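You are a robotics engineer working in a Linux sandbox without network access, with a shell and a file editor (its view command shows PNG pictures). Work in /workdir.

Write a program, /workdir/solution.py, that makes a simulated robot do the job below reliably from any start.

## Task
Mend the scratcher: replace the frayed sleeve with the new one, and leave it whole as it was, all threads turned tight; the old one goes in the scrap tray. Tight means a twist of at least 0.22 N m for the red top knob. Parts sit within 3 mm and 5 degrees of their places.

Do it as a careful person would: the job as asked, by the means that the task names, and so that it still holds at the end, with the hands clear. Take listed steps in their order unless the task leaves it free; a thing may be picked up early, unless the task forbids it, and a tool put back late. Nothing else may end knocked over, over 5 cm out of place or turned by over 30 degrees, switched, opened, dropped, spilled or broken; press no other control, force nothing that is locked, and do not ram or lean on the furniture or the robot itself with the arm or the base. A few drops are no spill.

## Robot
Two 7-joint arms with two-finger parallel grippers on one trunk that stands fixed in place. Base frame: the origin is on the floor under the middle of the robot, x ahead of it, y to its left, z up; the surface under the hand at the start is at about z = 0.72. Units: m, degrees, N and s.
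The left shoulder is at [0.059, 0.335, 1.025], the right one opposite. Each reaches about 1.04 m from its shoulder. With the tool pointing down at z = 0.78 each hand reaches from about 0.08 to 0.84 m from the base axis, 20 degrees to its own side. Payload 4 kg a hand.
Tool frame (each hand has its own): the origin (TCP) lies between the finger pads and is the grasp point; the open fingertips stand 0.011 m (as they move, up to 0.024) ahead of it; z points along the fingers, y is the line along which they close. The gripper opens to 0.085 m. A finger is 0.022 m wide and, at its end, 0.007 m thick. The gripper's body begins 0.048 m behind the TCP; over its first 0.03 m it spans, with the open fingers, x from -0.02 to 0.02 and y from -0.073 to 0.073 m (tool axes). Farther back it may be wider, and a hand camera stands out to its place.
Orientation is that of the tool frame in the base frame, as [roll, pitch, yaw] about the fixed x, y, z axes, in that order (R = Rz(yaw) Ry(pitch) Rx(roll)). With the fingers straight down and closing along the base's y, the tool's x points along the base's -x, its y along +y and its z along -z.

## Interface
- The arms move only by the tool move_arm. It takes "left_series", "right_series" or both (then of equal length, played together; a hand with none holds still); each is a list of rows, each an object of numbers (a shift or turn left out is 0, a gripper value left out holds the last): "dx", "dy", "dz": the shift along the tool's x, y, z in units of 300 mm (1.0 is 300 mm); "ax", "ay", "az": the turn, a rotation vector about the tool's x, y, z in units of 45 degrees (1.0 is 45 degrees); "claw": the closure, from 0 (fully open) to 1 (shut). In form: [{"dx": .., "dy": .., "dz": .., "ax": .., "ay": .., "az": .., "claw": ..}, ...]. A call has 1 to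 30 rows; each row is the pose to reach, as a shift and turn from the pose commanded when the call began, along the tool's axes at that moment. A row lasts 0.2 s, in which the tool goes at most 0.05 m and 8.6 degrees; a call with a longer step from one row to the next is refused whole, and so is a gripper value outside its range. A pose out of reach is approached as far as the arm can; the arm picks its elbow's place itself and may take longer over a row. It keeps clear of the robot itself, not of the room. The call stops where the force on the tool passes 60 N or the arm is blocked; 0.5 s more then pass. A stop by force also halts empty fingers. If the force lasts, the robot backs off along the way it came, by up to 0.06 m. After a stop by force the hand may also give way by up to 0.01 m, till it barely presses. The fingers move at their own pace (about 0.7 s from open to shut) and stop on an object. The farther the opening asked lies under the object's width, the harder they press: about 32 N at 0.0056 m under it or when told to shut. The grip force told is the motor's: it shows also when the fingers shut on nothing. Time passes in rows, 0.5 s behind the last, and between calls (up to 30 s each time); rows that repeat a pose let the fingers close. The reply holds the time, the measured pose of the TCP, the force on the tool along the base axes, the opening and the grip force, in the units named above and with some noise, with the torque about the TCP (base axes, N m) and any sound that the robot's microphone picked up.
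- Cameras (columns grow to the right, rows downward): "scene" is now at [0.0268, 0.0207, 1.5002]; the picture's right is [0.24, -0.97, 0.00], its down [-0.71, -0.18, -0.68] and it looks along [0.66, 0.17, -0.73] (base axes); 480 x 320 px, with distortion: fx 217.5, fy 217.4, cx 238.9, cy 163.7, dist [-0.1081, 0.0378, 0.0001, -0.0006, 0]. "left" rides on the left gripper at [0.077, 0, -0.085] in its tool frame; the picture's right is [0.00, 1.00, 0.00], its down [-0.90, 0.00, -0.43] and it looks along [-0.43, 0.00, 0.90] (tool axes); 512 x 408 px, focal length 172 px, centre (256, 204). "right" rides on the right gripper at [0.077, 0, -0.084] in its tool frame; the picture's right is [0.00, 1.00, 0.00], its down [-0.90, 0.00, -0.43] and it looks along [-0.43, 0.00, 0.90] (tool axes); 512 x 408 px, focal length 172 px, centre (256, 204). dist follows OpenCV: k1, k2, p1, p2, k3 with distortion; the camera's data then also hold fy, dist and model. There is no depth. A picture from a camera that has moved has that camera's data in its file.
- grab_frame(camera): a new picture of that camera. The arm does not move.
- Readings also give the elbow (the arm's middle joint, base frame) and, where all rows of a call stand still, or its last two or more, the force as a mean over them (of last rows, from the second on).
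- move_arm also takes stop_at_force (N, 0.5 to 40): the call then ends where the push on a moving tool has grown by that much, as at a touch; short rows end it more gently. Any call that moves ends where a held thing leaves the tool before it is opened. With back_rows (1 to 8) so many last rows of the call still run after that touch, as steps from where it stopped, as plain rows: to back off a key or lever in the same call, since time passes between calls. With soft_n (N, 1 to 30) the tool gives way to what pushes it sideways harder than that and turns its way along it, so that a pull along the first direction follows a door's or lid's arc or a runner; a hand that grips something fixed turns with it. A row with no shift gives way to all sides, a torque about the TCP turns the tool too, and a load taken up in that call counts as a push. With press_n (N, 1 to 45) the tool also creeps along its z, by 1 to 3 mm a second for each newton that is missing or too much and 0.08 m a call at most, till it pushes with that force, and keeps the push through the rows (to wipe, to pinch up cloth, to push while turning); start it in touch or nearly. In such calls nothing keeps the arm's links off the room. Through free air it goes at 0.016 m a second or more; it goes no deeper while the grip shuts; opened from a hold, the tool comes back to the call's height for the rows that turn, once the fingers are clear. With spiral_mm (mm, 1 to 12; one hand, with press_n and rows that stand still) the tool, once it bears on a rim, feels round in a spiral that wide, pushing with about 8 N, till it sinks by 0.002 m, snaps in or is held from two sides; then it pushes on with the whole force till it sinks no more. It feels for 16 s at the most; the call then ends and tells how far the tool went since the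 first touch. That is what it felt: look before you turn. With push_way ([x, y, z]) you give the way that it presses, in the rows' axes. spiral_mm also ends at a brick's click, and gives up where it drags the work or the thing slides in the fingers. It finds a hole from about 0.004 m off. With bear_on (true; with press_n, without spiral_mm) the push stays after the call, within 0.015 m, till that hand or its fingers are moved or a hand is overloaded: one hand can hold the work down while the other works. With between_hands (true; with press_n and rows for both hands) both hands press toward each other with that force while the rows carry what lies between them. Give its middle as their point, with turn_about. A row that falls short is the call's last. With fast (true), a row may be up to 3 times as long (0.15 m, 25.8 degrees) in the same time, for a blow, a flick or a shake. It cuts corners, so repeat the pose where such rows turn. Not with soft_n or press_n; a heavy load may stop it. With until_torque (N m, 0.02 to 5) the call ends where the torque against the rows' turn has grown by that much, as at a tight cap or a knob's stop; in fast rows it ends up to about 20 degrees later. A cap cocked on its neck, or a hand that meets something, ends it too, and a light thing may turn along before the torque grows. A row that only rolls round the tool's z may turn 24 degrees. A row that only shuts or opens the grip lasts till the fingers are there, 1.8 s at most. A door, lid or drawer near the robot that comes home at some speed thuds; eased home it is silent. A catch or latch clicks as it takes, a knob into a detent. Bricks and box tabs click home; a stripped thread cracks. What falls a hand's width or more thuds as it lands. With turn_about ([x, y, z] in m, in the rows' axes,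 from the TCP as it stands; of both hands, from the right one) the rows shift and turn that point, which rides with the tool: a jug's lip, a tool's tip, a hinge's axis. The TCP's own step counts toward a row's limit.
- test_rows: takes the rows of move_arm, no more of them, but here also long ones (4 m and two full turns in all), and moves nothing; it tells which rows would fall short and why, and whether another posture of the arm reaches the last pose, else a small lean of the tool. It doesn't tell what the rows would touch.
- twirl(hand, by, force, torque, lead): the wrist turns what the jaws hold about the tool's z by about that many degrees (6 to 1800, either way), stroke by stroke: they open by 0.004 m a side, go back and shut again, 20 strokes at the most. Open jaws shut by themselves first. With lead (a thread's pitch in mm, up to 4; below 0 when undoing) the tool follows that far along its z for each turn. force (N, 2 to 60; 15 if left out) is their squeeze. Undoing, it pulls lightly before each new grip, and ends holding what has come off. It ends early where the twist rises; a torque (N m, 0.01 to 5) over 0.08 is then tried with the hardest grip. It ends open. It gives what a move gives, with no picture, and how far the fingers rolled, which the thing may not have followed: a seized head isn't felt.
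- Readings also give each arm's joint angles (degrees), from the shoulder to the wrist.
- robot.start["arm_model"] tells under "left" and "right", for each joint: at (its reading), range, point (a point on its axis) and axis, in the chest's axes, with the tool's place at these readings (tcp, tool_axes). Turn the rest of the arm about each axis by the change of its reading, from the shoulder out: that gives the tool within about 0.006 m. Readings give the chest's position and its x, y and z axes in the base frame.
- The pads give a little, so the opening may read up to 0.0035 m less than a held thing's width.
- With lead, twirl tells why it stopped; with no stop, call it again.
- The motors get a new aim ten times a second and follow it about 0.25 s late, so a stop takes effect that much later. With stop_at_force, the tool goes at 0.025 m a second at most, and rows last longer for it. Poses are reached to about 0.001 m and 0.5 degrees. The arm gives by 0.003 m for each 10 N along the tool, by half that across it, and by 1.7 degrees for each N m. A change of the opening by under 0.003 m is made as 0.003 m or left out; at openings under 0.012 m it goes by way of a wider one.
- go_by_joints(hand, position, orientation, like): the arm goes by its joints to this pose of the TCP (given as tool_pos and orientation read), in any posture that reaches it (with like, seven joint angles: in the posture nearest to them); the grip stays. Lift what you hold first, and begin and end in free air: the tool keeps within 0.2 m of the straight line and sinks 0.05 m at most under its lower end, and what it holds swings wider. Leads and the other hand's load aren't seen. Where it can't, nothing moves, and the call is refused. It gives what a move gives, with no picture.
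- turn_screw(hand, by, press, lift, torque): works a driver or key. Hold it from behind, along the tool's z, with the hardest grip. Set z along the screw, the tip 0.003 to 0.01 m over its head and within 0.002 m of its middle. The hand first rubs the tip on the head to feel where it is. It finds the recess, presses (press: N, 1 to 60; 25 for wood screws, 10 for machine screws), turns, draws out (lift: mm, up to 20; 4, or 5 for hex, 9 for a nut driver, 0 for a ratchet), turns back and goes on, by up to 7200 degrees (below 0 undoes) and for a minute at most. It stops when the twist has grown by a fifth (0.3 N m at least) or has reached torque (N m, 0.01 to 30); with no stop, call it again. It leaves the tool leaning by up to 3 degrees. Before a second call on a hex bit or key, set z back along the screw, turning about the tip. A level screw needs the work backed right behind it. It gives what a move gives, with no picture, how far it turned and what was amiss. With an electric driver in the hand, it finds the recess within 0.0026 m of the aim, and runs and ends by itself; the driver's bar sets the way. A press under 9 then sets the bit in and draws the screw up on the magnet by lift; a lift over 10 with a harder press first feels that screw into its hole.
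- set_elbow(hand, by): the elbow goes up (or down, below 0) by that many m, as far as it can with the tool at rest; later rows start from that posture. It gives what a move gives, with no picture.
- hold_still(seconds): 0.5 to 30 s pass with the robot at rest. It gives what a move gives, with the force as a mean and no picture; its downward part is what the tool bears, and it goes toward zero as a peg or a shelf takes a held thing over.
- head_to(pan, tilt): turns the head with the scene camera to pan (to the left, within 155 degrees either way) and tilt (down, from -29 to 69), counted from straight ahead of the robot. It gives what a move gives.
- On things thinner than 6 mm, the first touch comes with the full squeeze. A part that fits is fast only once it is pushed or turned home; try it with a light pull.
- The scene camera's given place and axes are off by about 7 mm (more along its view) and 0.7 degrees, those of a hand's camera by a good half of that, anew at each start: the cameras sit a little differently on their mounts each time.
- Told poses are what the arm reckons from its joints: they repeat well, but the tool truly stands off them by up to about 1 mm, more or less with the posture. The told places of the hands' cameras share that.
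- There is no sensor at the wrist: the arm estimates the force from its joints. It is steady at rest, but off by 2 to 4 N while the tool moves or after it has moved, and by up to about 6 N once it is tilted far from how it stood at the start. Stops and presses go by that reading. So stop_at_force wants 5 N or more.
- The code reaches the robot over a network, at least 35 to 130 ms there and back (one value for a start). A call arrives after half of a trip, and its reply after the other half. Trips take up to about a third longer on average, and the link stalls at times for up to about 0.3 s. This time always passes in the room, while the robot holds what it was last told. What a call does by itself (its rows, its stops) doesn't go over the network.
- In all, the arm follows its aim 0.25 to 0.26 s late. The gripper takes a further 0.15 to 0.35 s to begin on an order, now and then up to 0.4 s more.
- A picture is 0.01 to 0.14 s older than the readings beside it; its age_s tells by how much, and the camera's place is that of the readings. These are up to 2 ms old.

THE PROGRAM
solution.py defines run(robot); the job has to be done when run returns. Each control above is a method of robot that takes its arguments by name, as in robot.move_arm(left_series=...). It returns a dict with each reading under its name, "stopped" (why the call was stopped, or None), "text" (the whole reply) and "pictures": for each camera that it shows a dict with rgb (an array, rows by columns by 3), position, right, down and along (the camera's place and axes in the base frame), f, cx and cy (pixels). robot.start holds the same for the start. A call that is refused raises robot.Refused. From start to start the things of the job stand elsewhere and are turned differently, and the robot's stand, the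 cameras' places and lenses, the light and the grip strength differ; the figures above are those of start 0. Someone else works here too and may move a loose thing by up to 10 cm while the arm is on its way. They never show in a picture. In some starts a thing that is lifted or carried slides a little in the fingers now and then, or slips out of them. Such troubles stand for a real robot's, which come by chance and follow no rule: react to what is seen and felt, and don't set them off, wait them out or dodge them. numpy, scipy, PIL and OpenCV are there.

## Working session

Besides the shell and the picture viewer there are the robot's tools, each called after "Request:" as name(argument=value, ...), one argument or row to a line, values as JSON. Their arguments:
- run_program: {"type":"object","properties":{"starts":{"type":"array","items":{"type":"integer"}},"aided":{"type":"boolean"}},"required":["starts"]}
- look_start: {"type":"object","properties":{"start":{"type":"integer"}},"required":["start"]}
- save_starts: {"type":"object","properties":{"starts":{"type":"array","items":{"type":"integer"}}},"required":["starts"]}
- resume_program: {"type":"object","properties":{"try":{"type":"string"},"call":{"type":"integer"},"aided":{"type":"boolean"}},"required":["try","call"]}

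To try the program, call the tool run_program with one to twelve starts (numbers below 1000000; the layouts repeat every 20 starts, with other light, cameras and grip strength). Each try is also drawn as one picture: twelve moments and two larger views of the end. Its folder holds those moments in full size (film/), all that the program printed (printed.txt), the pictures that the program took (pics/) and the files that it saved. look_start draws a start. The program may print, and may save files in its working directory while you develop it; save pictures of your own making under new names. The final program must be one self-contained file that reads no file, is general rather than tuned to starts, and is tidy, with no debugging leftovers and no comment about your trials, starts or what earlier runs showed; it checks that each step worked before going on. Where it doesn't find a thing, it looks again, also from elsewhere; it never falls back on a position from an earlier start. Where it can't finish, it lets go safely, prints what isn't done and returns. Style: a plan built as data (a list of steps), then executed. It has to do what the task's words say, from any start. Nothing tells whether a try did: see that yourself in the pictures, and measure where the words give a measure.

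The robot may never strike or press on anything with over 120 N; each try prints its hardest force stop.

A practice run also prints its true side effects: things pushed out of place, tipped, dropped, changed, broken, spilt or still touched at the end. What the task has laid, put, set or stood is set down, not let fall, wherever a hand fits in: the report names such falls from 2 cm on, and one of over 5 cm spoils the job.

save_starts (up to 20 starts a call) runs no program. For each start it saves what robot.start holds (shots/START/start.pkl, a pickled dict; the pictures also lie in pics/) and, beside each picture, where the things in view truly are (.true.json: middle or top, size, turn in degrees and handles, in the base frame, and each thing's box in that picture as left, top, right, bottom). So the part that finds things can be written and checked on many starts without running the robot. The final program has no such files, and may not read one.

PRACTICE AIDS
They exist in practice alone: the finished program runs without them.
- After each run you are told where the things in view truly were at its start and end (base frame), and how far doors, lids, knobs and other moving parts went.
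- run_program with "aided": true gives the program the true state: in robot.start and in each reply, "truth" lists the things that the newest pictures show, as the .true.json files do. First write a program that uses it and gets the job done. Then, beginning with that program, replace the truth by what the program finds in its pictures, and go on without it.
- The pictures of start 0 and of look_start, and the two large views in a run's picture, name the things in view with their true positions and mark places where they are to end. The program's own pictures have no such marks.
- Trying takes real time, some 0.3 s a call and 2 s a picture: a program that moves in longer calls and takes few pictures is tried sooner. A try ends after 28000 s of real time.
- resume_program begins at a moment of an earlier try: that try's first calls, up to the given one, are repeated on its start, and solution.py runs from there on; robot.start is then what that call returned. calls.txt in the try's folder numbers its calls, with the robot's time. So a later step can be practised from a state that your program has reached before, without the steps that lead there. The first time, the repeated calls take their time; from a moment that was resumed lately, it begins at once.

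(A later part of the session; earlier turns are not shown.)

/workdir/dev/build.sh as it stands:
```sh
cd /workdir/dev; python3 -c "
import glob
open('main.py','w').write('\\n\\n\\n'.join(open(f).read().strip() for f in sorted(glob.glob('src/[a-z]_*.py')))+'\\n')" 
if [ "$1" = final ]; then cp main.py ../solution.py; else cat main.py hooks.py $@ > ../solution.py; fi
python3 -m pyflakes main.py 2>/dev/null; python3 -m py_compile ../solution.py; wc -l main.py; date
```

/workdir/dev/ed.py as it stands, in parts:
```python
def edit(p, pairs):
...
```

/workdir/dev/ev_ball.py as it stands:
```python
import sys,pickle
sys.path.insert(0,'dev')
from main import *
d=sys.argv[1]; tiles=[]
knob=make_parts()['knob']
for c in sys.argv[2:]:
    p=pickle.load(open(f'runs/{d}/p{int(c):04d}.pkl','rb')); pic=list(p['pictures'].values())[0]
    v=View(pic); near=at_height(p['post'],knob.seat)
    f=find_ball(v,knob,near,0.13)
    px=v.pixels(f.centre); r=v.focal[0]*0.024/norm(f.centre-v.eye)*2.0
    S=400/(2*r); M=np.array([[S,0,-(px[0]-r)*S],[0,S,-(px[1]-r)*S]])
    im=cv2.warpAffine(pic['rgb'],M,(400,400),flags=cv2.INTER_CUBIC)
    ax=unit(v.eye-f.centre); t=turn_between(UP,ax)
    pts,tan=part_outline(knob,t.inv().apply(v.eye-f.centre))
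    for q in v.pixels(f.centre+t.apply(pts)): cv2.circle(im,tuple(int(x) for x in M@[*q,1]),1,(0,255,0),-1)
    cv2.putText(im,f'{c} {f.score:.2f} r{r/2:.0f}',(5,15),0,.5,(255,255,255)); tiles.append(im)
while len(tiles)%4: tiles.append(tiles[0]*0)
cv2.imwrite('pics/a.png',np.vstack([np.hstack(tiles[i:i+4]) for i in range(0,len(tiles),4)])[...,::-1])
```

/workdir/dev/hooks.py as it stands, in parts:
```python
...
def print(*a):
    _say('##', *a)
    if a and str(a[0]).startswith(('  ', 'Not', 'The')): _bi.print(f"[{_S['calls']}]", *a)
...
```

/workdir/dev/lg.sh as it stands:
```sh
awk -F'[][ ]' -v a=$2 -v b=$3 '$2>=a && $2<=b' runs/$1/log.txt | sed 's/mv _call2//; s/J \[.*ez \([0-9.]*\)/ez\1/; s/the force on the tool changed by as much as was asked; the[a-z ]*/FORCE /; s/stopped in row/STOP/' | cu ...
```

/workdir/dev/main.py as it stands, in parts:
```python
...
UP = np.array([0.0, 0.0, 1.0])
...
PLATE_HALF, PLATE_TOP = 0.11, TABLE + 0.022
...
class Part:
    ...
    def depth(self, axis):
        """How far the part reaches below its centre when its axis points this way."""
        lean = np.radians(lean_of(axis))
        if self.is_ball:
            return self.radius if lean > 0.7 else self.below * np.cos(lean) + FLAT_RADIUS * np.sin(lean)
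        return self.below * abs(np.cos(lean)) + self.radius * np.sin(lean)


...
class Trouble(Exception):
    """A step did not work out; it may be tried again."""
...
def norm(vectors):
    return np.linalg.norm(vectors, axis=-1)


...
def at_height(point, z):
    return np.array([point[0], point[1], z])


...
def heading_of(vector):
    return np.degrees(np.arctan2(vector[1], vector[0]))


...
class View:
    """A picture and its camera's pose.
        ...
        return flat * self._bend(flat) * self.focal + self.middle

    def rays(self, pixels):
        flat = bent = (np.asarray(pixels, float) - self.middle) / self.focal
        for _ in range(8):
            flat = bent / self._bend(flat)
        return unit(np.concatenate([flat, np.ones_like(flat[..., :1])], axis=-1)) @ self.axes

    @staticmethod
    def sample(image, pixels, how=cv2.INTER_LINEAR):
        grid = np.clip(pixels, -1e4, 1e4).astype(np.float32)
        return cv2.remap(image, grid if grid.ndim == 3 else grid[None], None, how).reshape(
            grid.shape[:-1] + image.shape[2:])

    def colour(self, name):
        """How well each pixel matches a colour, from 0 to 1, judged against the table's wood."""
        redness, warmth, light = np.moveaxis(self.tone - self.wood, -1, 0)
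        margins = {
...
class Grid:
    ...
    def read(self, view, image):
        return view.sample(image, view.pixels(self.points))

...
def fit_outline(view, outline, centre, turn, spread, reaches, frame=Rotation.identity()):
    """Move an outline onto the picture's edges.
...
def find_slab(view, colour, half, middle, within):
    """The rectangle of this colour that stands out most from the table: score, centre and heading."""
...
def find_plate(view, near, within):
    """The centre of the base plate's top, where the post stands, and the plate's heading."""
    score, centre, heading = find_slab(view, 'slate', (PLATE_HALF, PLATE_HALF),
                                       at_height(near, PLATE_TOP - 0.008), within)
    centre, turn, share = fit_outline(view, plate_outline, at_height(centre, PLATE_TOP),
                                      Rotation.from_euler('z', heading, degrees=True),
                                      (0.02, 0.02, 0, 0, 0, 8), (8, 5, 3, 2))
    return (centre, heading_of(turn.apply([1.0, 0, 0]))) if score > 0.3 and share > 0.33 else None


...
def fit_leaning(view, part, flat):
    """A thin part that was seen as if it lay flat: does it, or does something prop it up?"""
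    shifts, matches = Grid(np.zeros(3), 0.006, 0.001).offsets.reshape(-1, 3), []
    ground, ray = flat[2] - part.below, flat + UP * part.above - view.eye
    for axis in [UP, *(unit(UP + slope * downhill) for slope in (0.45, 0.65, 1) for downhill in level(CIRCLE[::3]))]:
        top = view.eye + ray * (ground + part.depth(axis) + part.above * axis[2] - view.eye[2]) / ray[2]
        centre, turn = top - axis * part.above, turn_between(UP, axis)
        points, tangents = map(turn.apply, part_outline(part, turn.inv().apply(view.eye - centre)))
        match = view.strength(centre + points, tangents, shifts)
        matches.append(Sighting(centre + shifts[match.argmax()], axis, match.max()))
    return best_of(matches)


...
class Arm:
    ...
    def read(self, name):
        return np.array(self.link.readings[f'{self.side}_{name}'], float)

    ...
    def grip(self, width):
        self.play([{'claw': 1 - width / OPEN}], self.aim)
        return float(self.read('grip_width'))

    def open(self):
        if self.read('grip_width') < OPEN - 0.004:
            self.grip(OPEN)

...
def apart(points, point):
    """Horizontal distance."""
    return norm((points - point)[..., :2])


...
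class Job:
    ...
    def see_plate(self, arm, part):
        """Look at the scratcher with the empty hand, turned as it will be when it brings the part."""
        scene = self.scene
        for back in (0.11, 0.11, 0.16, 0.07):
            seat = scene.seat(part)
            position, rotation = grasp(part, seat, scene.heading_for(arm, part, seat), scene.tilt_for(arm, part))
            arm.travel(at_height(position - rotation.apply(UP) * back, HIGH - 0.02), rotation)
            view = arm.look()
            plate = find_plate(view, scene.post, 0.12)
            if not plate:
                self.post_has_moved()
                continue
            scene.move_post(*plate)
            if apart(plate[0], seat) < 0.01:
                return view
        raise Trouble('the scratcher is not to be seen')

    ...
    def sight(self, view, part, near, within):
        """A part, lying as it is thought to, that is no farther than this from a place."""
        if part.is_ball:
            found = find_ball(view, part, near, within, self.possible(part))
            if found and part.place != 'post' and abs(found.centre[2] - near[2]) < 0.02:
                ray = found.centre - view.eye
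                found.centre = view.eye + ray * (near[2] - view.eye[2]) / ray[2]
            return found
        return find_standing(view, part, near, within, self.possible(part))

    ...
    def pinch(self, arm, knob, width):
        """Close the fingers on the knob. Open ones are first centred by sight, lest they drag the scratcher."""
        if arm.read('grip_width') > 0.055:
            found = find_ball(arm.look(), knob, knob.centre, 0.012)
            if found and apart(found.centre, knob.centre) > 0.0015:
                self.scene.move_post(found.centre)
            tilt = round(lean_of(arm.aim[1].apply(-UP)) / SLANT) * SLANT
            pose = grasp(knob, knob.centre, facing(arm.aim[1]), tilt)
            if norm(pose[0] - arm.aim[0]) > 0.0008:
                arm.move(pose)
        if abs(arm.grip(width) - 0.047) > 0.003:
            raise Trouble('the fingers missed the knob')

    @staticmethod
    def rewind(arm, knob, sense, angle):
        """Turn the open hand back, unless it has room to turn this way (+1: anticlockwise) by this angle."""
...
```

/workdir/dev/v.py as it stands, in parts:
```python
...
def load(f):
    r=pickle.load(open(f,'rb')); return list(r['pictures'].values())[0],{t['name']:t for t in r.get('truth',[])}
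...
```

View /workdir/pics/a.png

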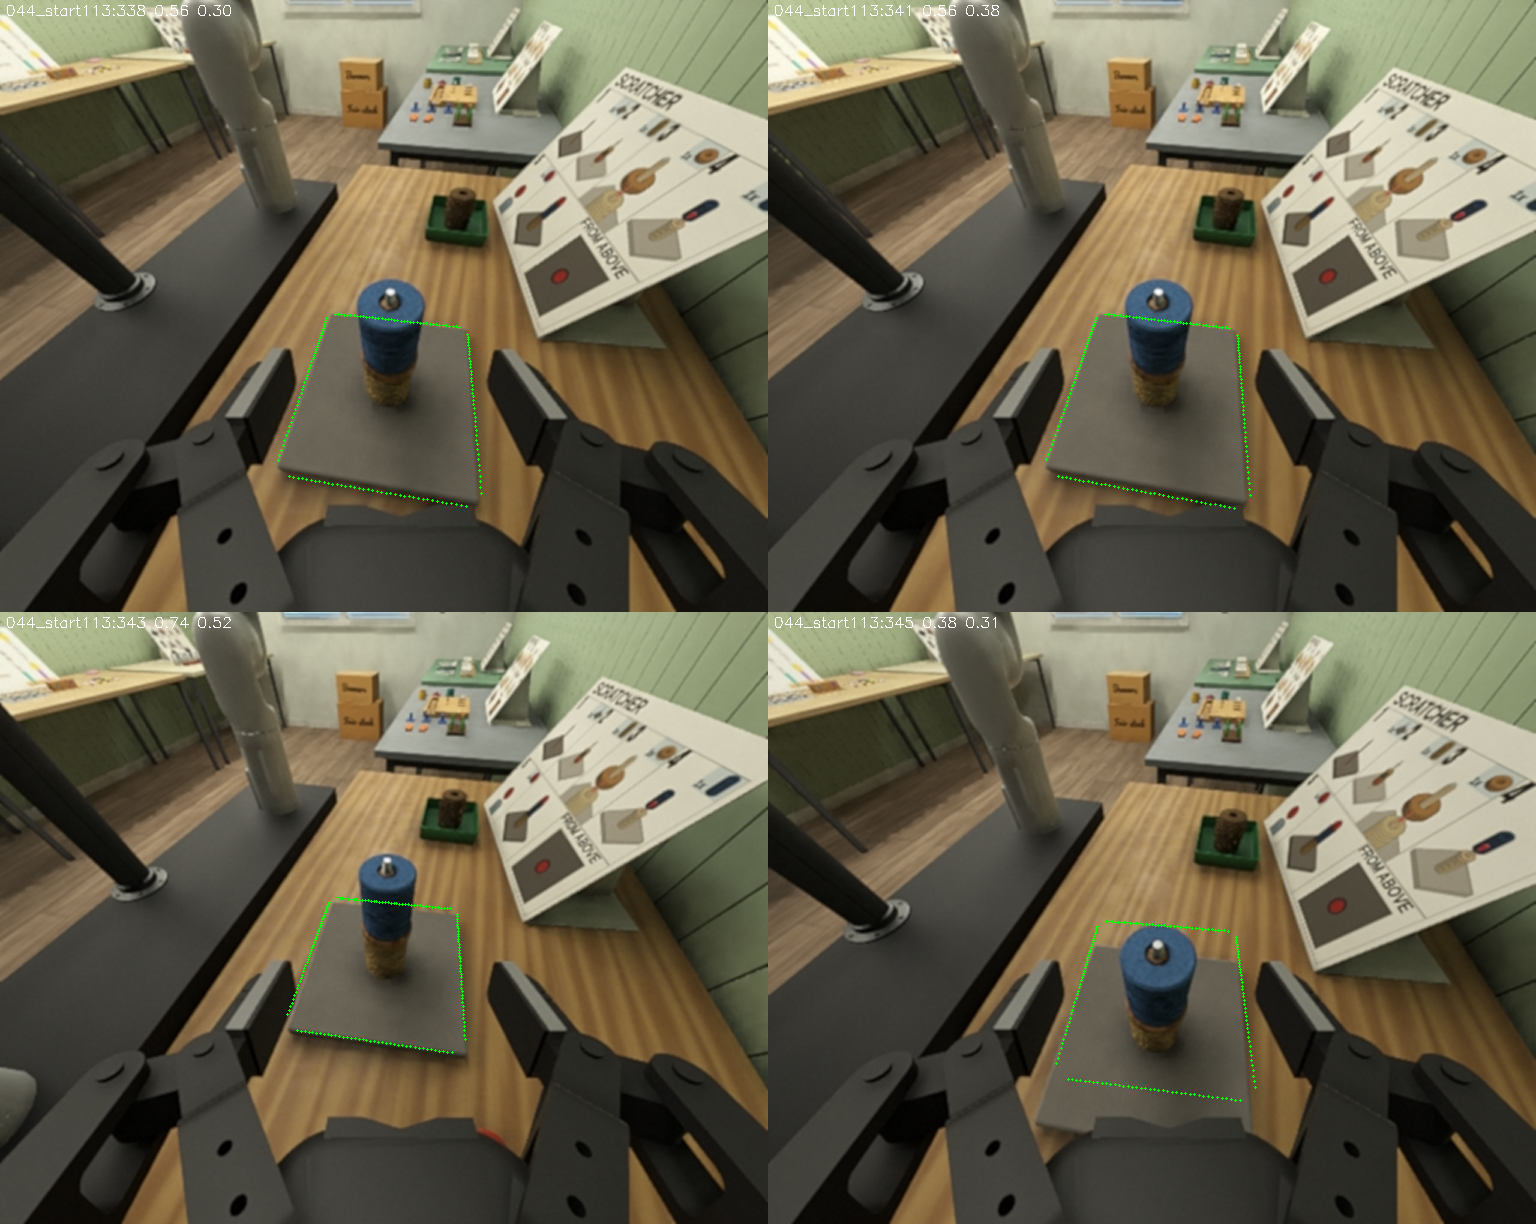

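```bash
cd /workdir; cat > dev/ev_pl5.py <<'E'
import sys,pickle,glob
sys.path.insert(0,'dev')
from main import *
from multiprocessing import Pool
def do(d):
    L=[]
    for f in sorted(glob.glob(d+'/p0*.pkl')):
        p=pickle.load(open(f,'rb')); cam=list(p['pictures'])[0]
        if p['post'] is None or 'see_plate' not in p['who'] or cam=='scene': continue
        v=View(p['pictures'][cam],p['mount'])
        t={x['name']:x for x in p['truth']}.get('scratcher base')
        ref=np.array(t['centre']) if t else p['post']
        score, c0, heading = find_slab(v, 'slate', (PLATE_HALF, PLATE_HALF), at_height(p['post'], PLATE_TOP - 0.008), 0.12)
        row=[d[5:],int(f[-8:-4]),bool(t),score]
        R0=Rotation.from_euler('z', heading, degrees=True)
        for sz in (0,0.002,0.005):
            centre, turn, share = fit_outline(v, plate_outline, at_height(c0, PLATE_TOP), R0,(0.02, 0.02, sz, 0, 0, 8), (8, 5, 3, 2))
            ray=centre-v.eye; on=v.eye+ray*(PLATE_TOP-v.eye[2])/ray[2]
            row+=[share,apart(centre,ref)*1e3,apart(on,ref)*1e3,(centre[2]-PLATE_TOP)*1e3]
        L.append(row)
    return L
if __name__=='__main__':
    R=sum(Pool(4).map(do,sorted(glob.glob('runs/03[678]_*')+glob.glob('runs/04[234]_*'))),[])
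    A=np.array([r[3:] for r in R]); print(len(A))
    for i,sz in enumerate((0,2,5)):
        s,e,eo,dz=A[:,1+4*i:5+4*i].T
        print(sz,'share',np.round(np.percentile(s,[0,1,5,50]),2),'err',np.round(np.percentile(e,[50,95,99]),1),'on ray',np.round(np.percentile(eo,[50,95,99]),1),'dz',np.round(np.percentile(dz,[1,50,99]),1))
    for r in sorted(R,key=lambda r:-r[5])[:12]+sorted(R,key=lambda r:r[4])[:8]: print(r[:3],np.round(r[3:],2))
E
python3 dev/ev_pl5.py
```

```text
446
0 share [0.3  0.32 0.44 0.62] err [2.4 5.4 6.6] on ray [2.4 5.4 6.6] dz [0. 0. 0.]
2 share [0.34 0.6  0.64 0.82] err [2.3 5.2 6.9] on ray [1.9 4.2 5.3] dz [-6.1 -3.2 -1.3]
5 share [0.3  0.63 0.68 0.86] err [2.6 5.6 7.7] on ray [1.7 3.8 4.8] dz [-9.3 -4.9 -1.8]
['044_start113', 345, True] [ 0.38  0.31 48.16 48.16  0.    0.34 48.38 48.22 -0.36  0.3  49.89 48.83
 -2.36]
['036_start115', 144, False] [ 0.62  0.67  7.2   7.2   0.    0.77  4.78  5.36 -3.51  0.92  3.56  3.54
 -7.97]
['038_start139', 177, False] [ 0.64  0.63  7.15  7.15  0.    0.86  6.81  7.29 -2.89  0.9   6.66  7.1
 -5.71]
['037_start128', 150, False] [ 0.52  0.8   6.8   6.8   0.    0.83  4.26  5.29 -3.82  0.91  3.28  4.67
 -5.54]
['038_start132', 178, False] [ 0.76  0.56  6.61  6.61  0.    0.7   6.88  5.29 -3.74  0.69  7.36  4.63
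 -6.61]
['044_start113', 212, True] [ 0.81  0.53  6.54  6.54  0.    0.66  7.08  4.6  -4.14  0.71  8.03  3.02
 -8.41]
['044_start113', 172, True] [ 0.82  0.52  6.5   6.5   0.    0.69  7.12  4.56 -4.35  0.7   7.83  3.31
 -7.72]
['044_start113', 315, True] [ 0.77  0.51  6.41  6.41  0.    0.62  6.92  4.73 -3.71  0.7   7.75  3.08
 -7.92]
['038_start137', 159, False] [ 0.5   0.84  6.37  6.37  0.    0.76  4.17  5.17 -2.5   0.93  2.03  4.11
 -5.25]
['036_start119', 198, False] [ 0.72  0.5   6.34  6.34  0.    0.8   6.08  3.81 -5.14  0.88  6.33  3.31
 -6.83]
['037_start126', 202, False] [ 0.6   0.6   6.32  6.32  0.    0.71  4.19  5.18 -2.4   0.95  1.79  3.99
 -7.26]
['044_start113', 343, True] [ 0.74  0.52  6.32  6.32  0.    0.64  6.86  4.74 -3.56  0.7   7.66  3.32
 -7.37]
['044_start113', 338, True] [ 0.56  0.3   2.96  2.96  0.    0.61  1.43  2.33 -2.52  0.67  2.06  0.9
 -7.06]
['044_start113', 169, True] [ 0.72  0.31  2.52  2.52  0.    0.77  3.39  1.42 -5.24  0.91  4.04  1.07
 -7.4 ]
['044_start113', 345, True] [ 0.38  0.31 48.16 48.16  0.    0.34 48.38 48.22 -0.36  0.3  49.89 48.83
 -2.36]
['044_start113', 309, True] [ 0.71  0.32  3.26  3.26  0.    0.78  2.99  1.39 -5.03  0.87  3.57  1.2
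 -7.12]
['044_start113', 312, True] [ 0.71  0.32  2.48  2.48  0.    0.75  3.06  1.19 -4.9   0.88  3.78  0.54
 -7.6 ]
['044_start113', 166, True] [ 0.71  0.32  3.47  3.47  0.    0.75  3.63  1.67 -5.58  0.85  3.93  1.47
 -7.4 ]
['044_start113', 209, True] [ 0.74  0.32  2.43  2.43  0.    0.76  3.54  1.41 -5.33  0.84  4.01  0.93
 -7.45]
['044_start113', 206, True] [ 0.75  0.32  3.11  3.11  0.    0.72  3.96  1.68 -5.39  0.87  4.51  0.98
 -8.04]
```

```bash
cd /workdir; python3 - <<'E'
exec(open('dev/ed.py').read())
edit('b_vision.py',[('''                                      (0.02, 0.02, 0, 0, 0, 8), (8, 5, 3, 2))
    return (centre, heading_of(''','''                                      (0.02, 0.02, 0.005, 0, 0, 8), (8, 5, 3, 2))
    centre = view.on_level(centre, PLATE_TOP)  # the height was left free to take up errors of scale
    return (centre, heading_of('''),
('''    @staticmethod
    def sample(image''','''    def on_level(self, point, z):
        """Where the ray through a point has this height."""
        ray = point - self.eye
        return self.eye + ray * (z - self.eye[2]) / ray[2]

    @staticmethod
    def sample(image'''),
('''    ground, ray = flat[2] - part.below, flat + UP * part.above - view.eye
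''','''    ground = flat[2] - part.below
'''),
('''        top = view.eye + ray * (ground + part.depth(axis) + part.above * axis[2] - view.eye[2]) / ray[2]
''','''        top = view.on_level(flat + UP * part.above, ground + part.depth(axis) + part.above * axis[2])
''')])
edit('e_job.py',[('''                ray = found.centre - view.eye
                found.centre = view.eye + ray * (near[2] - view.eye[2]) / ray[2]
''','''                found.centre = view.on_level(found.centre, near[2])
'''),
('(0.11, 0.11, 0.16, 0.07)','(0.11, 0.11, 0.16, 0.13)'),
('''            if apart(plate[0], seat) < 0.01:''','''            if apart(plate[0], seat) < 0.015:'''),
('''            raise Trouble('the fingers missed the knob')
''','''            raise Trouble('the fingers missed the knob')
        if arm.read('grasp_force') < 10:  # a weak gripper must close farther to keep hold
            arm.grip(width - 0.003)
''')])
E
cp dev/main.py dev/main_old.py; sh dev/build.sh
cat > dev/ev_pl6.py <<'E'
import sys,pickle,glob
sys.path.insert(0,'dev')
import main, main_old, numpy as np
from multiprocessing import Pool
def do(d):
    L=[]
    for f in sorted(glob.glob(d+'/p0*.pkl')):
        p=pickle.load(open(f,'rb')); cam=list(p['pictures'])[0]
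        if p['post'] is None or cam!='scene': continue
        r=[m.find_plate(m.View(p['pictures'][cam]),p['post'],0.13) for m in (main_old,main)]
        L.append((d[5:],int(f[-8:-4]),r[0] is None,r[1] is None,main.apart(r[0][0],r[1][0])*1e3 if r[0] and r[1] else 0,main.apart(r[0][0],p['post'])*1e3 if r[0] else 0,main.apart(r[1][0],p['post'])*1e3 if r[1] else 0))
    return L
if __name__=='__main__':
    R=sum(Pool(4).map(do,sorted(glob.glob('runs/03[678]_*')+glob.glob('runs/04[234]_*'))),[])
    print(len(R),[r for r in R if r[2] or r[3]]); print(np.round(np.percentile([r[4] for r in R],[50,90,99,100]),1))
    for r in sorted(R,key=lambda r:-r[4])[:8]: print(r[:2],np.round(r[4:],1))
E
python3 dev/ev_pl6.py
```

```text
1807 main.py
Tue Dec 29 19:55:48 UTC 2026
827 [('038_start137', 295, True, True, 0, 0, 0)]
[ 0.8  3.2  9.2 11.2]
('042_start139', 291) [11.2 19.4  9.6]
('043_start139', 249) [10.9 19.   9.4]
('038_start139', 251) [10.7 19.5  9.8]
('036_start119', 189) [10.5 25.5 31. ]
('036_start119', 170) [10.4 27.5 32.9]
('043_start199', 257) [ 9.7 20.  13.2]
('038_start142', 124) [ 9.6 16.2 21.5]
('036_start118', 170) [ 9.4 12.4 14.7]
```

```bash
cd /workdir; cat > dev/ev_pl7.py <<'E'
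import sys,pickle,glob
sys.path.insert(0,'dev')
import main, main_old, numpy as np
from multiprocessing import Pool
def do(d):
    E=[]
    for f in sorted(glob.glob(d+'/p0*.pkl')):
        p=pickle.load(open(f,'rb')); cam=list(p['pictures'])[0]
        if p['post'] is None or cam!='scene' or 'survey' in p['who']: continue
        r=[m.find_plate(m.View(p['pictures'][cam]),p['post'],0.13) for m in (main_old,main)]
        if r[0] and r[1]: E.append([(x[0]-p['post'])[:2]*1e3 for x in r])
    E=np.array(E); dev=np.linalg.norm(E-np.median(E,axis=0),axis=-1)
    return d[5:],dev.max(axis=0),np.linalg.norm(np.diff(E,axis=0),axis=-1).max(axis=0),np.linalg.norm(np.median(E,axis=0),axis=-1)
if __name__=='__main__':
    R=Pool(4).map(do,sorted(glob.glob('runs/03[678]_*')+glob.glob('runs/04[234]_*')))
    for k,n in ((1,'scatter'),(2,'jump'),(3,'bias')):
        A=np.array([r[k] for r in R]); print(n,'old',np.round(np.percentile(A[:,0],[50,75,90,100]),1),'new',np.round(np.percentile(A[:,1],[50,75,90,100]),1))
    for r in sorted(R,key=lambda r:-r[2].max())[:14]: print(r[0],np.round(r[2],1))
E
python3 dev/ev_pl7.py
```

```text
scatter old [ 3.8  7.7 10.2 12.1] new [ 2.9  5.   8.2 12. ]
jump old [ 4.4  9.  11.  12.4] new [ 3.4  6.5  9.2 12.3]
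bias old [ 9.7 18.6 24.4 30.6] new [ 9.9 19.7 24.  30.7]
042_start139 [12.4  7.7]
043_start139 [12.3  6.1]
037_start129 [11.  12.3]
036_start119 [10.1 11.5]
038_start139 [11.5  7.2]
038_start142 [11.5  2.1]
036_start101 [11.1 11.3]
043_start199 [10.9  1.7]
044_start113 [10.4  9.6]
036_start118 [10.2  9.5]
038_start143 [9.4 9.9]
038_start141 [9.5 3.3]
042_start124 [9.5 2.1]
036_start111 [9.1 6.5]
```

Request:
run_program(
  starts=[126,199,113,144,145,146,147,148,149,150,151,153],
)

```text
start 126: the program ran to its end; ended at 666 s after 340 calls; force stops 0; side effects: none; picture: runs/045_start126/film.png
truly, at the start (base frame, m): scratcher base middle [0.555, -0.111, 0.822], turned -101.0 degrees; new sleeve middle [0.757, 0.017, 0.759], turned 32.0 degrees; wooden collar middle [0.555, -0.111, 0.827], turned -101.0 degrees; blue sleeve middle [0.555, -0.111, 0.873], turned -101.0 degrees; red top knob middle [0.555, -0.111, 0.932], turned -101.0 degrees; frayed sleeve middle [0.555, -0.111, 0.781], turned -101.0 degrees; claw scrap top [0.69, 0.41, 0.724], turned -90.0 degrees
truly, at the end (base frame, m): scratcher base middle [0.555, -0.111, 0.822], turned -102.0 degrees; new sleeve middle [0.554, -0.111, 0.781], turned 8.0 degrees; wooden collar middle [0.555, -0.111, 0.827], turned -103.0 degrees; blue sleeve middle [0.554, -0.112, 0.873], turned -102.0 degrees; red top knob middle [0.555, -0.111, 0.932], turned -96.0 degrees; frayed sleeve middle [0.702, 0.416, 0.763], turned -53.0 degrees; claw scrap top [0.69, 0.41, 0.724], turned -90.0 degrees; scrap tray middle [0.69, 0.41, 0.737], turned -90.0 degrees
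[340] The scratcher is mended.

start 199: the program ran to its end; ended at 841 s after 431 calls; force stops 0; side effects: none; picture: runs/045_start199/film.png
truly, at the start (base frame, m): scratcher base middle [0.682, -0.061, 0.822], turned -13.0 degrees; new sleeve middle [0.755, -0.272, 0.759], turned 109.0 degrees; wooden collar middle [0.682, -0.061, 0.827], turned -13.0 degrees; blue sleeve middle [0.682, -0.061, 0.873], turned -13.0 degrees; red top knob middle [0.682, -0.061, 0.932], turned -13.0 degrees; frayed sleeve middle [0.682, -0.061, 0.781], turned -13.0 degrees; claw scrap top [0.64, 0.36, 0.724], turned -90.0 degrees
truly, at the end (base frame, m): scratcher base middle [0.682, -0.059, 0.822], turned -13.0 degrees; new sleeve middle [0.683, -0.059, 0.781], turned 129.0 degrees; wooden collar middle [0.683, -0.06, 0.827], turned -11.0 degrees; blue sleeve middle [0.683, -0.06, 0.873], turned -13.0 degrees; red top knob middle [0.682, -0.059, 0.932], turned -45.0 degrees; frayed sleeve middle [0.643, 0.376, 0.763], turned 15.0 degrees; claw scrap top [0.64, 0.36, 0.724], turned -90.0 degrees; scrap tray middle [0.64, 0.36, 0.737], turned -90.0 degrees
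[431] The scratcher is mended.

start 113: the program ran to its end; ended at 667 s after 348 calls; force stops 0; side effects: none; picture: runs/045_start113/film.png
truly, at the start (base frame, m): scratcher base middle [0.419, -0.061, 0.822], turned -87.0 degrees; new sleeve middle [0.46, -0.343, 0.759], turned -13.0 degrees; wooden collar middle [0.419, -0.061, 0.827], turned -87.0 degrees; blue sleeve middle [0.419, -0.061, 0.873], turned -87.0 degrees; red top knob middle [0.419, -0.061, 0.932], turned -87.0 degrees; frayed sleeve middle [0.419, -0.061, 0.781], turned -87.0 degrees; claw scrap top [0.49, 0.36, 0.724], turned -90.0 degrees
truly, at the end (base frame, m): scratcher base middle [0.421, -0.062, 0.822], turned -88.0 degrees; new sleeve middle [0.422, -0.062, 0.781], turned 6.0 degrees; wooden collar middle [0.421, -0.062, 0.827], turned -90.0 degrees; blue sleeve middle [0.421, -0.062, 0.873], turned -92.0 degrees; red top knob middle [0.421, -0.062, 0.932], turned -71.0 degrees; frayed sleeve middle [0.49, 0.359, 0.763], turned -52.0 degrees; claw scrap top [0.49, 0.36, 0.724], turned -90.0 degrees; scrap tray middle [0.49, 0.36, 0.737], turned -90.0 degrees; leaflet middle [0.702, 0.294, 0.853], turned -83.0 degrees
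[171]   the new sleeve slipped out of the right hand
[348] The scratcher is mended.

start 144: the program ran to its end; ended at 624 s after 323 calls; force stops 0; side effects: none; picture: runs/045_start144/film.png
truly, at the start (base frame, m): scratcher base middle [0.535, -0.084, 0.822], turned -69.0 degrees; new sleeve middle [0.682, -0.448, 0.759], turned -54.0 degrees; wooden collar middle [0.535, -0.084, 0.827], turned -69.0 degrees; blue sleeve middle [0.535, -0.084, 0.873], turned -69.0 degrees; red top knob middle [0.535, -0.084, 0.932], turned -69.0 degrees; frayed sleeve middle [0.535, -0.084, 0.781], turned -69.0 degrees; claw scrap top [0.64, 0.36, 0.724], turned -90.0 degrees
truly, at the end (base frame, m): scratcher base middle [0.534, -0.084, 0.822], turned -70.0 degrees; new sleeve middle [0.534, -0.085, 0.781], turned -9.0 degrees; wooden collar middle [0.534, -0.085, 0.827], turned -69.0 degrees; blue sleeve middle [0.534, -0.085, 0.873], turned -69.0 degrees; red top knob middle [0.534, -0.084, 0.932], turned -64.0 degrees; frayed sleeve middle [0.639, 0.355, 0.763], turned -29.0 degrees; claw scrap top [0.64, 0.36, 0.724], turned -90.0 degrees; scrap tray middle [0.64, 0.36, 0.737], turned -90.0 degrees
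[323] The scratcher is mended.

start 145: the program ran to its end; ended at 659 s after 338 calls; force stops 0; side effects: none; picture: runs/045_start145/film.png
truly, at the start (base frame, m): scratcher base middle [0.647, -0.076, 0.822], turned -145.0 degrees; new sleeve middle [0.52, -0.327, 0.759], turned 1.0 degrees; wooden collar middle [0.647, -0.076, 0.827], turned -145.0 degrees; blue sleeve middle [0.647, -0.076, 0.873], turned -145.0 degrees; red top knob middle [0.647, -0.076, 0.932], turned -145.0 degrees; frayed sleeve middle [0.647, -0.076, 0.781], turned -145.0 degrees; claw scrap top [0.69, 0.41, 0.724], turned -90.0 degrees
truly, at the end (base frame, m): scratcher base middle [0.647, -0.076, 0.822], turned -145.0 degrees; new sleeve middle [0.647, -0.076, 0.781], turned 2.0 degrees; wooden collar middle [0.646, -0.076, 0.827], turned -156.0 degrees; blue sleeve middle [0.647, -0.077, 0.873], turned -157.0 degrees; red top knob middle [0.647, -0.076, 0.932], turned -149.0 degrees; frayed sleeve middle [0.69, 0.409, 0.763], turned -110.0 degrees; claw scrap top [0.69, 0.41, 0.724], turned -90.0 degrees; scrap tray middle [0.69, 0.41, 0.737], turned -90.0 degrees
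[213]   the blue sleeve slipped out of the right hand
[338] The scratcher is mended.

start 146: the program ran to its end; ended at 639 s after 330 calls; force stops 0; side effects: none; picture: runs/045_start146/film.png
truly, at the start (base frame, m): scratcher base middle [0.555, -0.111, 0.822], turned -101.0 degrees; new sleeve middle [0.757, 0.017, 0.759], turned 32.0 degrees; wooden collar middle [0.555, -0.111, 0.827], turned -101.0 degrees; blue sleeve middle [0.555, -0.111, 0.873], turned -101.0 degrees; red top knob middle [0.555, -0.111, 0.932], turned -101.0 degrees; frayed sleeve middle [0.555, -0.111, 0.781], turned -101.0 degrees; claw scrap top [0.69, 0.41, 0.724], turned -90.0 degrees
truly, at the end (base frame, m): scratcher base middle [0.555, -0.112, 0.822], turned -101.0 degrees; new sleeve middle [0.555, -0.111, 0.781], turned 10.0 degrees; wooden collar middle [0.554, -0.112, 0.827], turned -91.0 degrees; blue sleeve middle [0.555, -0.111, 0.873], turned -97.0 degrees; red top knob middle [0.555, -0.112, 0.932], turned -92.0 degrees; frayed sleeve middle [0.686, 0.413, 0.763], turned -52.0 degrees; claw scrap top [0.69, 0.41, 0.724], turned -90.0 degrees; scrap tray middle [0.69, 0.41, 0.737], turned -90.0 degrees
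[330] The scratcher is mended.

start 147: the program ran to its end; ended at 656 s after 333 calls; force stops 0; side effects: none; picture: runs/045_start147/film.png
truly, at the start (base frame, m): scratcher base middle [0.482, 0.044, 0.822], turned -50.0 degrees; new sleeve middle [0.718, -0.238, 0.759], turned 133.0 degrees; wooden collar middle [0.482, 0.044, 0.827], turned -50.0 degrees; blue sleeve middle [0.482, 0.044, 0.873], turned -50.0 degrees; red top knob middle [0.482, 0.044, 0.932], turned -50.0 degrees; frayed sleeve middle [0.482, 0.044, 0.781], turned -50.0 degrees; claw scrap top [0.59, 0.41, 0.724], turned -90.0 degrees
truly, at the end (base frame, m): scratcher base middle [0.482, 0.043, 0.822], turned -51.0 degrees; new sleeve middle [0.482, 0.043, 0.781], turned 173.0 degrees; wooden collar middle [0.483, 0.043, 0.827], turned -37.0 degrees; blue sleeve middle [0.482, 0.043, 0.873], turned -51.0 degrees; red top knob middle [0.482, 0.043, 0.932], turned -95.0 degrees; frayed sleeve middle [0.59, 0.406, 0.763], turned -6.0 degrees; claw scrap top [0.59, 0.41, 0.724], turned -90.0 degrees; scrap tray middle [0.59, 0.41, 0.737], turned -90.0 degrees
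[333] The scratcher is mended.

start 148: the program ran to its end; ended at 650 s after 329 calls; force stops 0; side effects: none; picture: runs/045_start148/film.png
truly, at the start (base frame, m): scratcher base middle [0.487, -0.046, 0.822], turned -134.0 degrees; new sleeve middle [0.44, -0.286, 0.759], turned -7.0 degrees; wooden collar middle [0.487, -0.046, 0.827], turned -134.0 degrees; blue sleeve middle [0.487, -0.046, 0.873], turned -134.0 degrees; red top knob middle [0.487, -0.046, 0.932], turned -134.0 degrees; frayed sleeve middle [0.487, -0.046, 0.781], turned -134.0 degrees; claw scrap top [0.54, 0.36, 0.724], turned -90.0 degrees
truly, at the end (base frame, m): scratcher base middle [0.487, -0.046, 0.822], turned -134.0 degrees; new sleeve middle [0.488, -0.046, 0.781], turned -8.0 degrees; wooden collar middle [0.488, -0.046, 0.827], turned -137.0 degrees; blue sleeve middle [0.487, -0.045, 0.873], turned -172.0 degrees; red top knob middle [0.487, -0.046, 0.932], turned -133.0 degrees; frayed sleeve middle [0.541, 0.354, 0.763], turned -102.0 degrees; claw scrap top [0.54, 0.36, 0.724], turned -90.0 degrees; scrap tray middle [0.54, 0.36, 0.737], turned -90.0 degrees; leaflet middle [0.747, 0.345, 0.853], turned -84.0 degrees
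[329] The scratcher is mended.

start 149: the program ran to its end; ended at 684 s after 369 calls; force stops 0; side effects: none; picture: runs/045_start149/film.png
truly, at the start (base frame, m): scratcher base middle [0.596, 0.137, 0.822], turned -55.0 degrees; new sleeve middle [0.628, -0.206, 0.759], turned 15.0 degrees; wooden collar middle [0.596, 0.137, 0.827], turned -55.0 degrees; blue sleeve middle [0.596, 0.137, 0.873], turned -55.0 degrees; red top knob middle [0.596, 0.137, 0.932], turned -55.0 degrees; frayed sleeve middle [0.596, 0.137, 0.781], turned -55.0 degrees; claw scrap top [0.64, 0.41, 0.724], turned -90.0 degrees
truly, at the end (base frame, m): scratcher base middle [0.596, 0.137, 0.822], turned -55.0 degrees; new sleeve middle [0.596, 0.137, 0.781], turned 36.0 degrees; wooden collar middle [0.596, 0.137, 0.827], turned -53.0 degrees; blue sleeve middle [0.596, 0.137, 0.873], turned -52.0 degrees; red top knob middle [0.596, 0.137, 0.932], turned -1.0 degrees; frayed sleeve middle [0.634, 0.401, 0.763], turned -27.0 degrees; claw scrap top [0.64, 0.41, 0.724], turned -90.0 degrees; scrap tray middle [0.64, 0.41, 0.737], turned -90.0 degrees
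[369] The scratcher is mended.

start 150: the program ran to its end; ended at 706 s after 372 calls; force stops 0; side effects: none; picture: runs/045_start150/film.png
truly, at the start (base frame, m): scratcher base middle [0.618, 0.13, 0.822], turned -110.0 degrees; new sleeve middle [0.695, -0.127, 0.759], turned 23.0 degrees; wooden collar middle [0.618, 0.13, 0.827], turned -110.0 degrees; blue sleeve middle [0.618, 0.13, 0.873], turned -110.0 degrees; red top knob middle [0.618, 0.13, 0.932], turned -110.0 degrees; frayed sleeve middle [0.618, 0.13, 0.781], turned -110.0 degrees; claw scrap top [0.69, 0.41, 0.724], turned -90.0 degrees
truly, at the end (base frame, m): scratcher base middle [0.619, 0.13, 0.822], turned -110.0 degrees; new sleeve middle [0.619, 0.13, 0.781], turned 42.0 degrees; wooden collar middle [0.619, 0.13, 0.827], turned -97.0 degrees; blue sleeve middle [0.619, 0.129, 0.873], turned -110.0 degrees; red top knob middle [0.619, 0.13, 0.932], turned 122.0 degrees; frayed sleeve middle [0.693, 0.409, 0.763], turned -81.0 degrees; claw scrap top [0.69, 0.41, 0.724], turned -90.0 degrees; scrap tray middle [0.69, 0.41, 0.737], turned -90.0 degrees
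[372] The scratcher is mended.

start 151: the program ran to its end; ended at 705 s after 354 calls; force stops 0; side effects: none; picture: runs/045_start151/film.png
truly, at the start (base frame, m): scratcher base middle [0.568, -0.001, 0.822], turned -112.0 degrees; new sleeve middle [0.515, -0.267, 0.759], turned -67.0 degrees; wooden collar middle [0.568, -0.001, 0.827], turned -112.0 degrees; blue sleeve middle [0.568, -0.001, 0.873], turned -112.0 degrees; red top knob middle [0.568, -0.001, 0.932], turned -112.0 degrees; frayed sleeve middle [0.568, -0.001, 0.781], turned -112.0 degrees; claw scrap top [0.59, 0.36, 0.724], turned -90.0 degrees
truly, at the end (base frame, m): scratcher base middle [0.569, -0.002, 0.822], turned -113.0 degrees; new sleeve middle [0.569, -0.003, 0.781], turned -61.0 degrees; wooden collar middle [0.569, -0.002, 0.827], turned -72.0 degrees; blue sleeve middle [0.569, -0.003, 0.873], turned -87.0 degrees; red top knob middle [0.569, -0.002, 0.932], turned -147.0 degrees; frayed sleeve middle [0.591, 0.353, 0.763], turned -83.0 degrees; claw scrap top [0.59, 0.36, 0.724], turned -90.0 degrees; scrap tray middle [0.59, 0.36, 0.737], turned -90.0 degrees
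[199]   the wooden collar slipped out of the right hand
[354] The scratcher is mended.

start 153: the program ran to its end; ended at 347 s after 184 calls; force stops 0; side effects: none; picture: runs/045_start153/film.png
truly, at the start (base frame, m): scratcher base middle [0.419, -0.061, 0.822], turned -87.0 degrees; new sleeve middle [0.459, -0.343, 0.759], turned -14.0 degrees; wooden collar middle [0.419, -0.061, 0.827], turned -87.0 degrees; blue sleeve middle [0.419, -0.061, 0.873], turned -87.0 degrees; red top knob middle [0.419, -0.061, 0.932], turned -87.0 degrees; frayed sleeve middle [0.419, -0.061, 0.781], turned -87.0 degrees; claw scrap top [0.49, 0.36, 0.724], turned -90.0 degrees
truly, at the end (base frame, m): scratcher base middle [0.419, -0.061, 0.822], turned -87.0 degrees; new sleeve middle [0.459, -0.343, 0.759], turned -14.0 degrees; wooden collar middle [0.419, -0.061, 0.827], turned -87.0 degrees; blue sleeve middle [0.419, -0.061, 0.873], turned -87.0 degrees; red top knob middle [0.419, -0.061, 0.932], turned -87.0 degrees; frayed sleeve middle [0.419, -0.061, 0.781], turned -87.0 degrees; claw scrap top [0.49, 0.36, 0.724], turned -90.0 degrees; scrap tray middle [0.49, 0.36, 0.737], turned -90.0 degrees; leaflet middle [0.702, 0.293, 0.853], turned -83.0 degrees
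[37]   the scratcher has been moved
[53]   the scratcher has been moved
[69]   the scratcher has been moved
[85]   the scratcher has been moved
[101]   the scratcher has been moved
[117]   the scratcher has been moved
[133]   the scratcher has been moved
[149]   the scratcher has been moved
[165]   the scratcher has been moved
[181]   the scratcher has been moved
[184] Not done: calibrate the right camera; map the table with the corrected head camera; find the new sleeve; unscrew the knob; take off the blue sleeve; take off the collar; put the frayed sleeve in the scrap tray; put on the new sleeve; put the collar back; put the blue sleeve back; screw the knob on tight; take the hands away.
```

```bash
cd /workdir; sh dev/lg.sh 045_start153 0 70 150 | grep -E "see|##"; python3 dev/ev_ball.py 045_start153 $(ls runs/045_start153 | grep -E "^p00(2[3-9]|3[0-7])" | cut -c2-5)
```

```text
[0 0s] ## find the scratcher and the tray
[4 10s]  see plate head [ 0.4194 -0.057   0.742 ] 
[4 10s] ## calibrate the left camera
[6 14s]  see find_ball red knob [ 0.4156 -0.0641  0.9228] 1.00 lean 0/None h 0
[8 15s]  see find_ball red knob [ 0.4157 -0.061   0.926 ] 1.00 lean 0/None h 0
[10 20s]  see find_ball red knob [ 0.4158 -0.0644  0.9285] 0.98 lean 0/None h 0
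[12 26s]  see find_ball red knob [ 0.4191 -0.0602  0.9242] 1.00 lean 0/None h 0
[14 30s]  see find_ball red knob [ 0.415  -0.0618  0.9256] 1.00 lean 0/None h 0
[16 33s]  see find_ball red knob [ 0.4173 -0.0594  0.9271] 0.98 lean 0/None h 0
[19 38s]  see find_ball red knob [ 0.4181 -0.0656  0.928 ] 1.00 lean 0/None h 0
[19 38s]  see calib 7 (-3.1 -1.6 1.4) [-0.03 -0.21 -0.07] -0.069 [ 0.41779076 -0.06255715  0.92724743] (0.5)
[22 45s]  see plate head [ 0.4191 -0.057   0.742 ] 
[22 45s] ## calibrate the right camera
[24 48s]  see find_ball red knob [ 0.4113 -0.0649  0.9315] 0.98 lean 0/None h 0
[26 50s]  see find_ball red knob [ 0.4125 -0.0667  0.9337] 1.00 lean 0/None h 0
[28 53s]  see find_ball red knob [ 0.4124 -0.069   0.9262] 0.98 lean 0/None h 0
[30 59s]  see find_ball red knob [ 0.4236 -0.0568  0.9378] 1.00 lean 0/None h 0
[32 63s]  see find_ball red knob [ 0.411  -0.0601  0.9344] 0.98 lean 0/None h 0
[34 66s]  see find_ball red knob [ 0.4099 -0.062   0.9325] 1.00 lean 0/None h 0
[37 71s]  see find_ball red knob [ 0.4305 -0.0588  0.9336] 1.00 lean 0/None h 0
[37 71s] ##   the scratcher has been moved
[38 71s]  see plate head [ 0.4179 -0.0626  0.742 ] 
[40 78s]  see find_ball red knob [ 0.411  -0.0643  0.9322] 1.00 lean 0/None h 0
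[42 80s]  see find_ball red knob [ 0.4128 -0.0673  0.9338] 1.00 lean 0/None h 0
[44 83s]  see find_ball red knob [ 0.4123 -0.069   0.9265] 0.98 lean 0/None h 0
[46 89s]  see find_ball red knob [ 0.4237 -0.0567  0.9376] 1.00 lean 0/None h 0
[48 93s]  see find_ball red knob [ 0.4113 -0.0599  0.9343] 0.98 lean 0/None h 0
[50 96s]  see find_ball red knob [ 0.41   -0.062   0.9328] 1.00 lean 0/None h 0
[53 102s]  see find_ball red knob [ 0.4305 -0.0587  0.934 ] 1.00 lean 0/None h 0
[53 102s] ##   the scratcher has been moved
[54 102s]  see plate head [ 0.4176 -0.0626  0.742 ] 
[56 108s]  see find_ball red knob [ 0.4108 -0.064   0.9315] 1.00 lean 0/None h 0
[58 109s]  see find_ball red knob [ 0.4122 -0.0666  0.9338] 0.98 lean 0/None h 0
[60 112s]  see find_ball red knob [ 0.4121 -0.0689  0.9264] 0.98 lean 0/None h 0
[62 118s]  see find_ball red knob [ 0.4237 -0.0565  0.9379] 1.00 lean 0/None h 0
[64 122s]  see find_ball red knob [ 0.4112 -0.0595  0.9343] 0.98 lean 0/None h 0
[66 125s]  see find_ball red knob [ 0.4097 -0.0621  0.933 ] 1.00 lean 0/None h 0
[69 131s]  see find_ball red knob [ 0.4305 -0.0585  0.934 ] 1.00 lean 0/None h 0
[69 131s] ##   the scratcher has been moved
[70 131s]  see plate head [ 0.4178 -0.0626  0.742 ] 
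```

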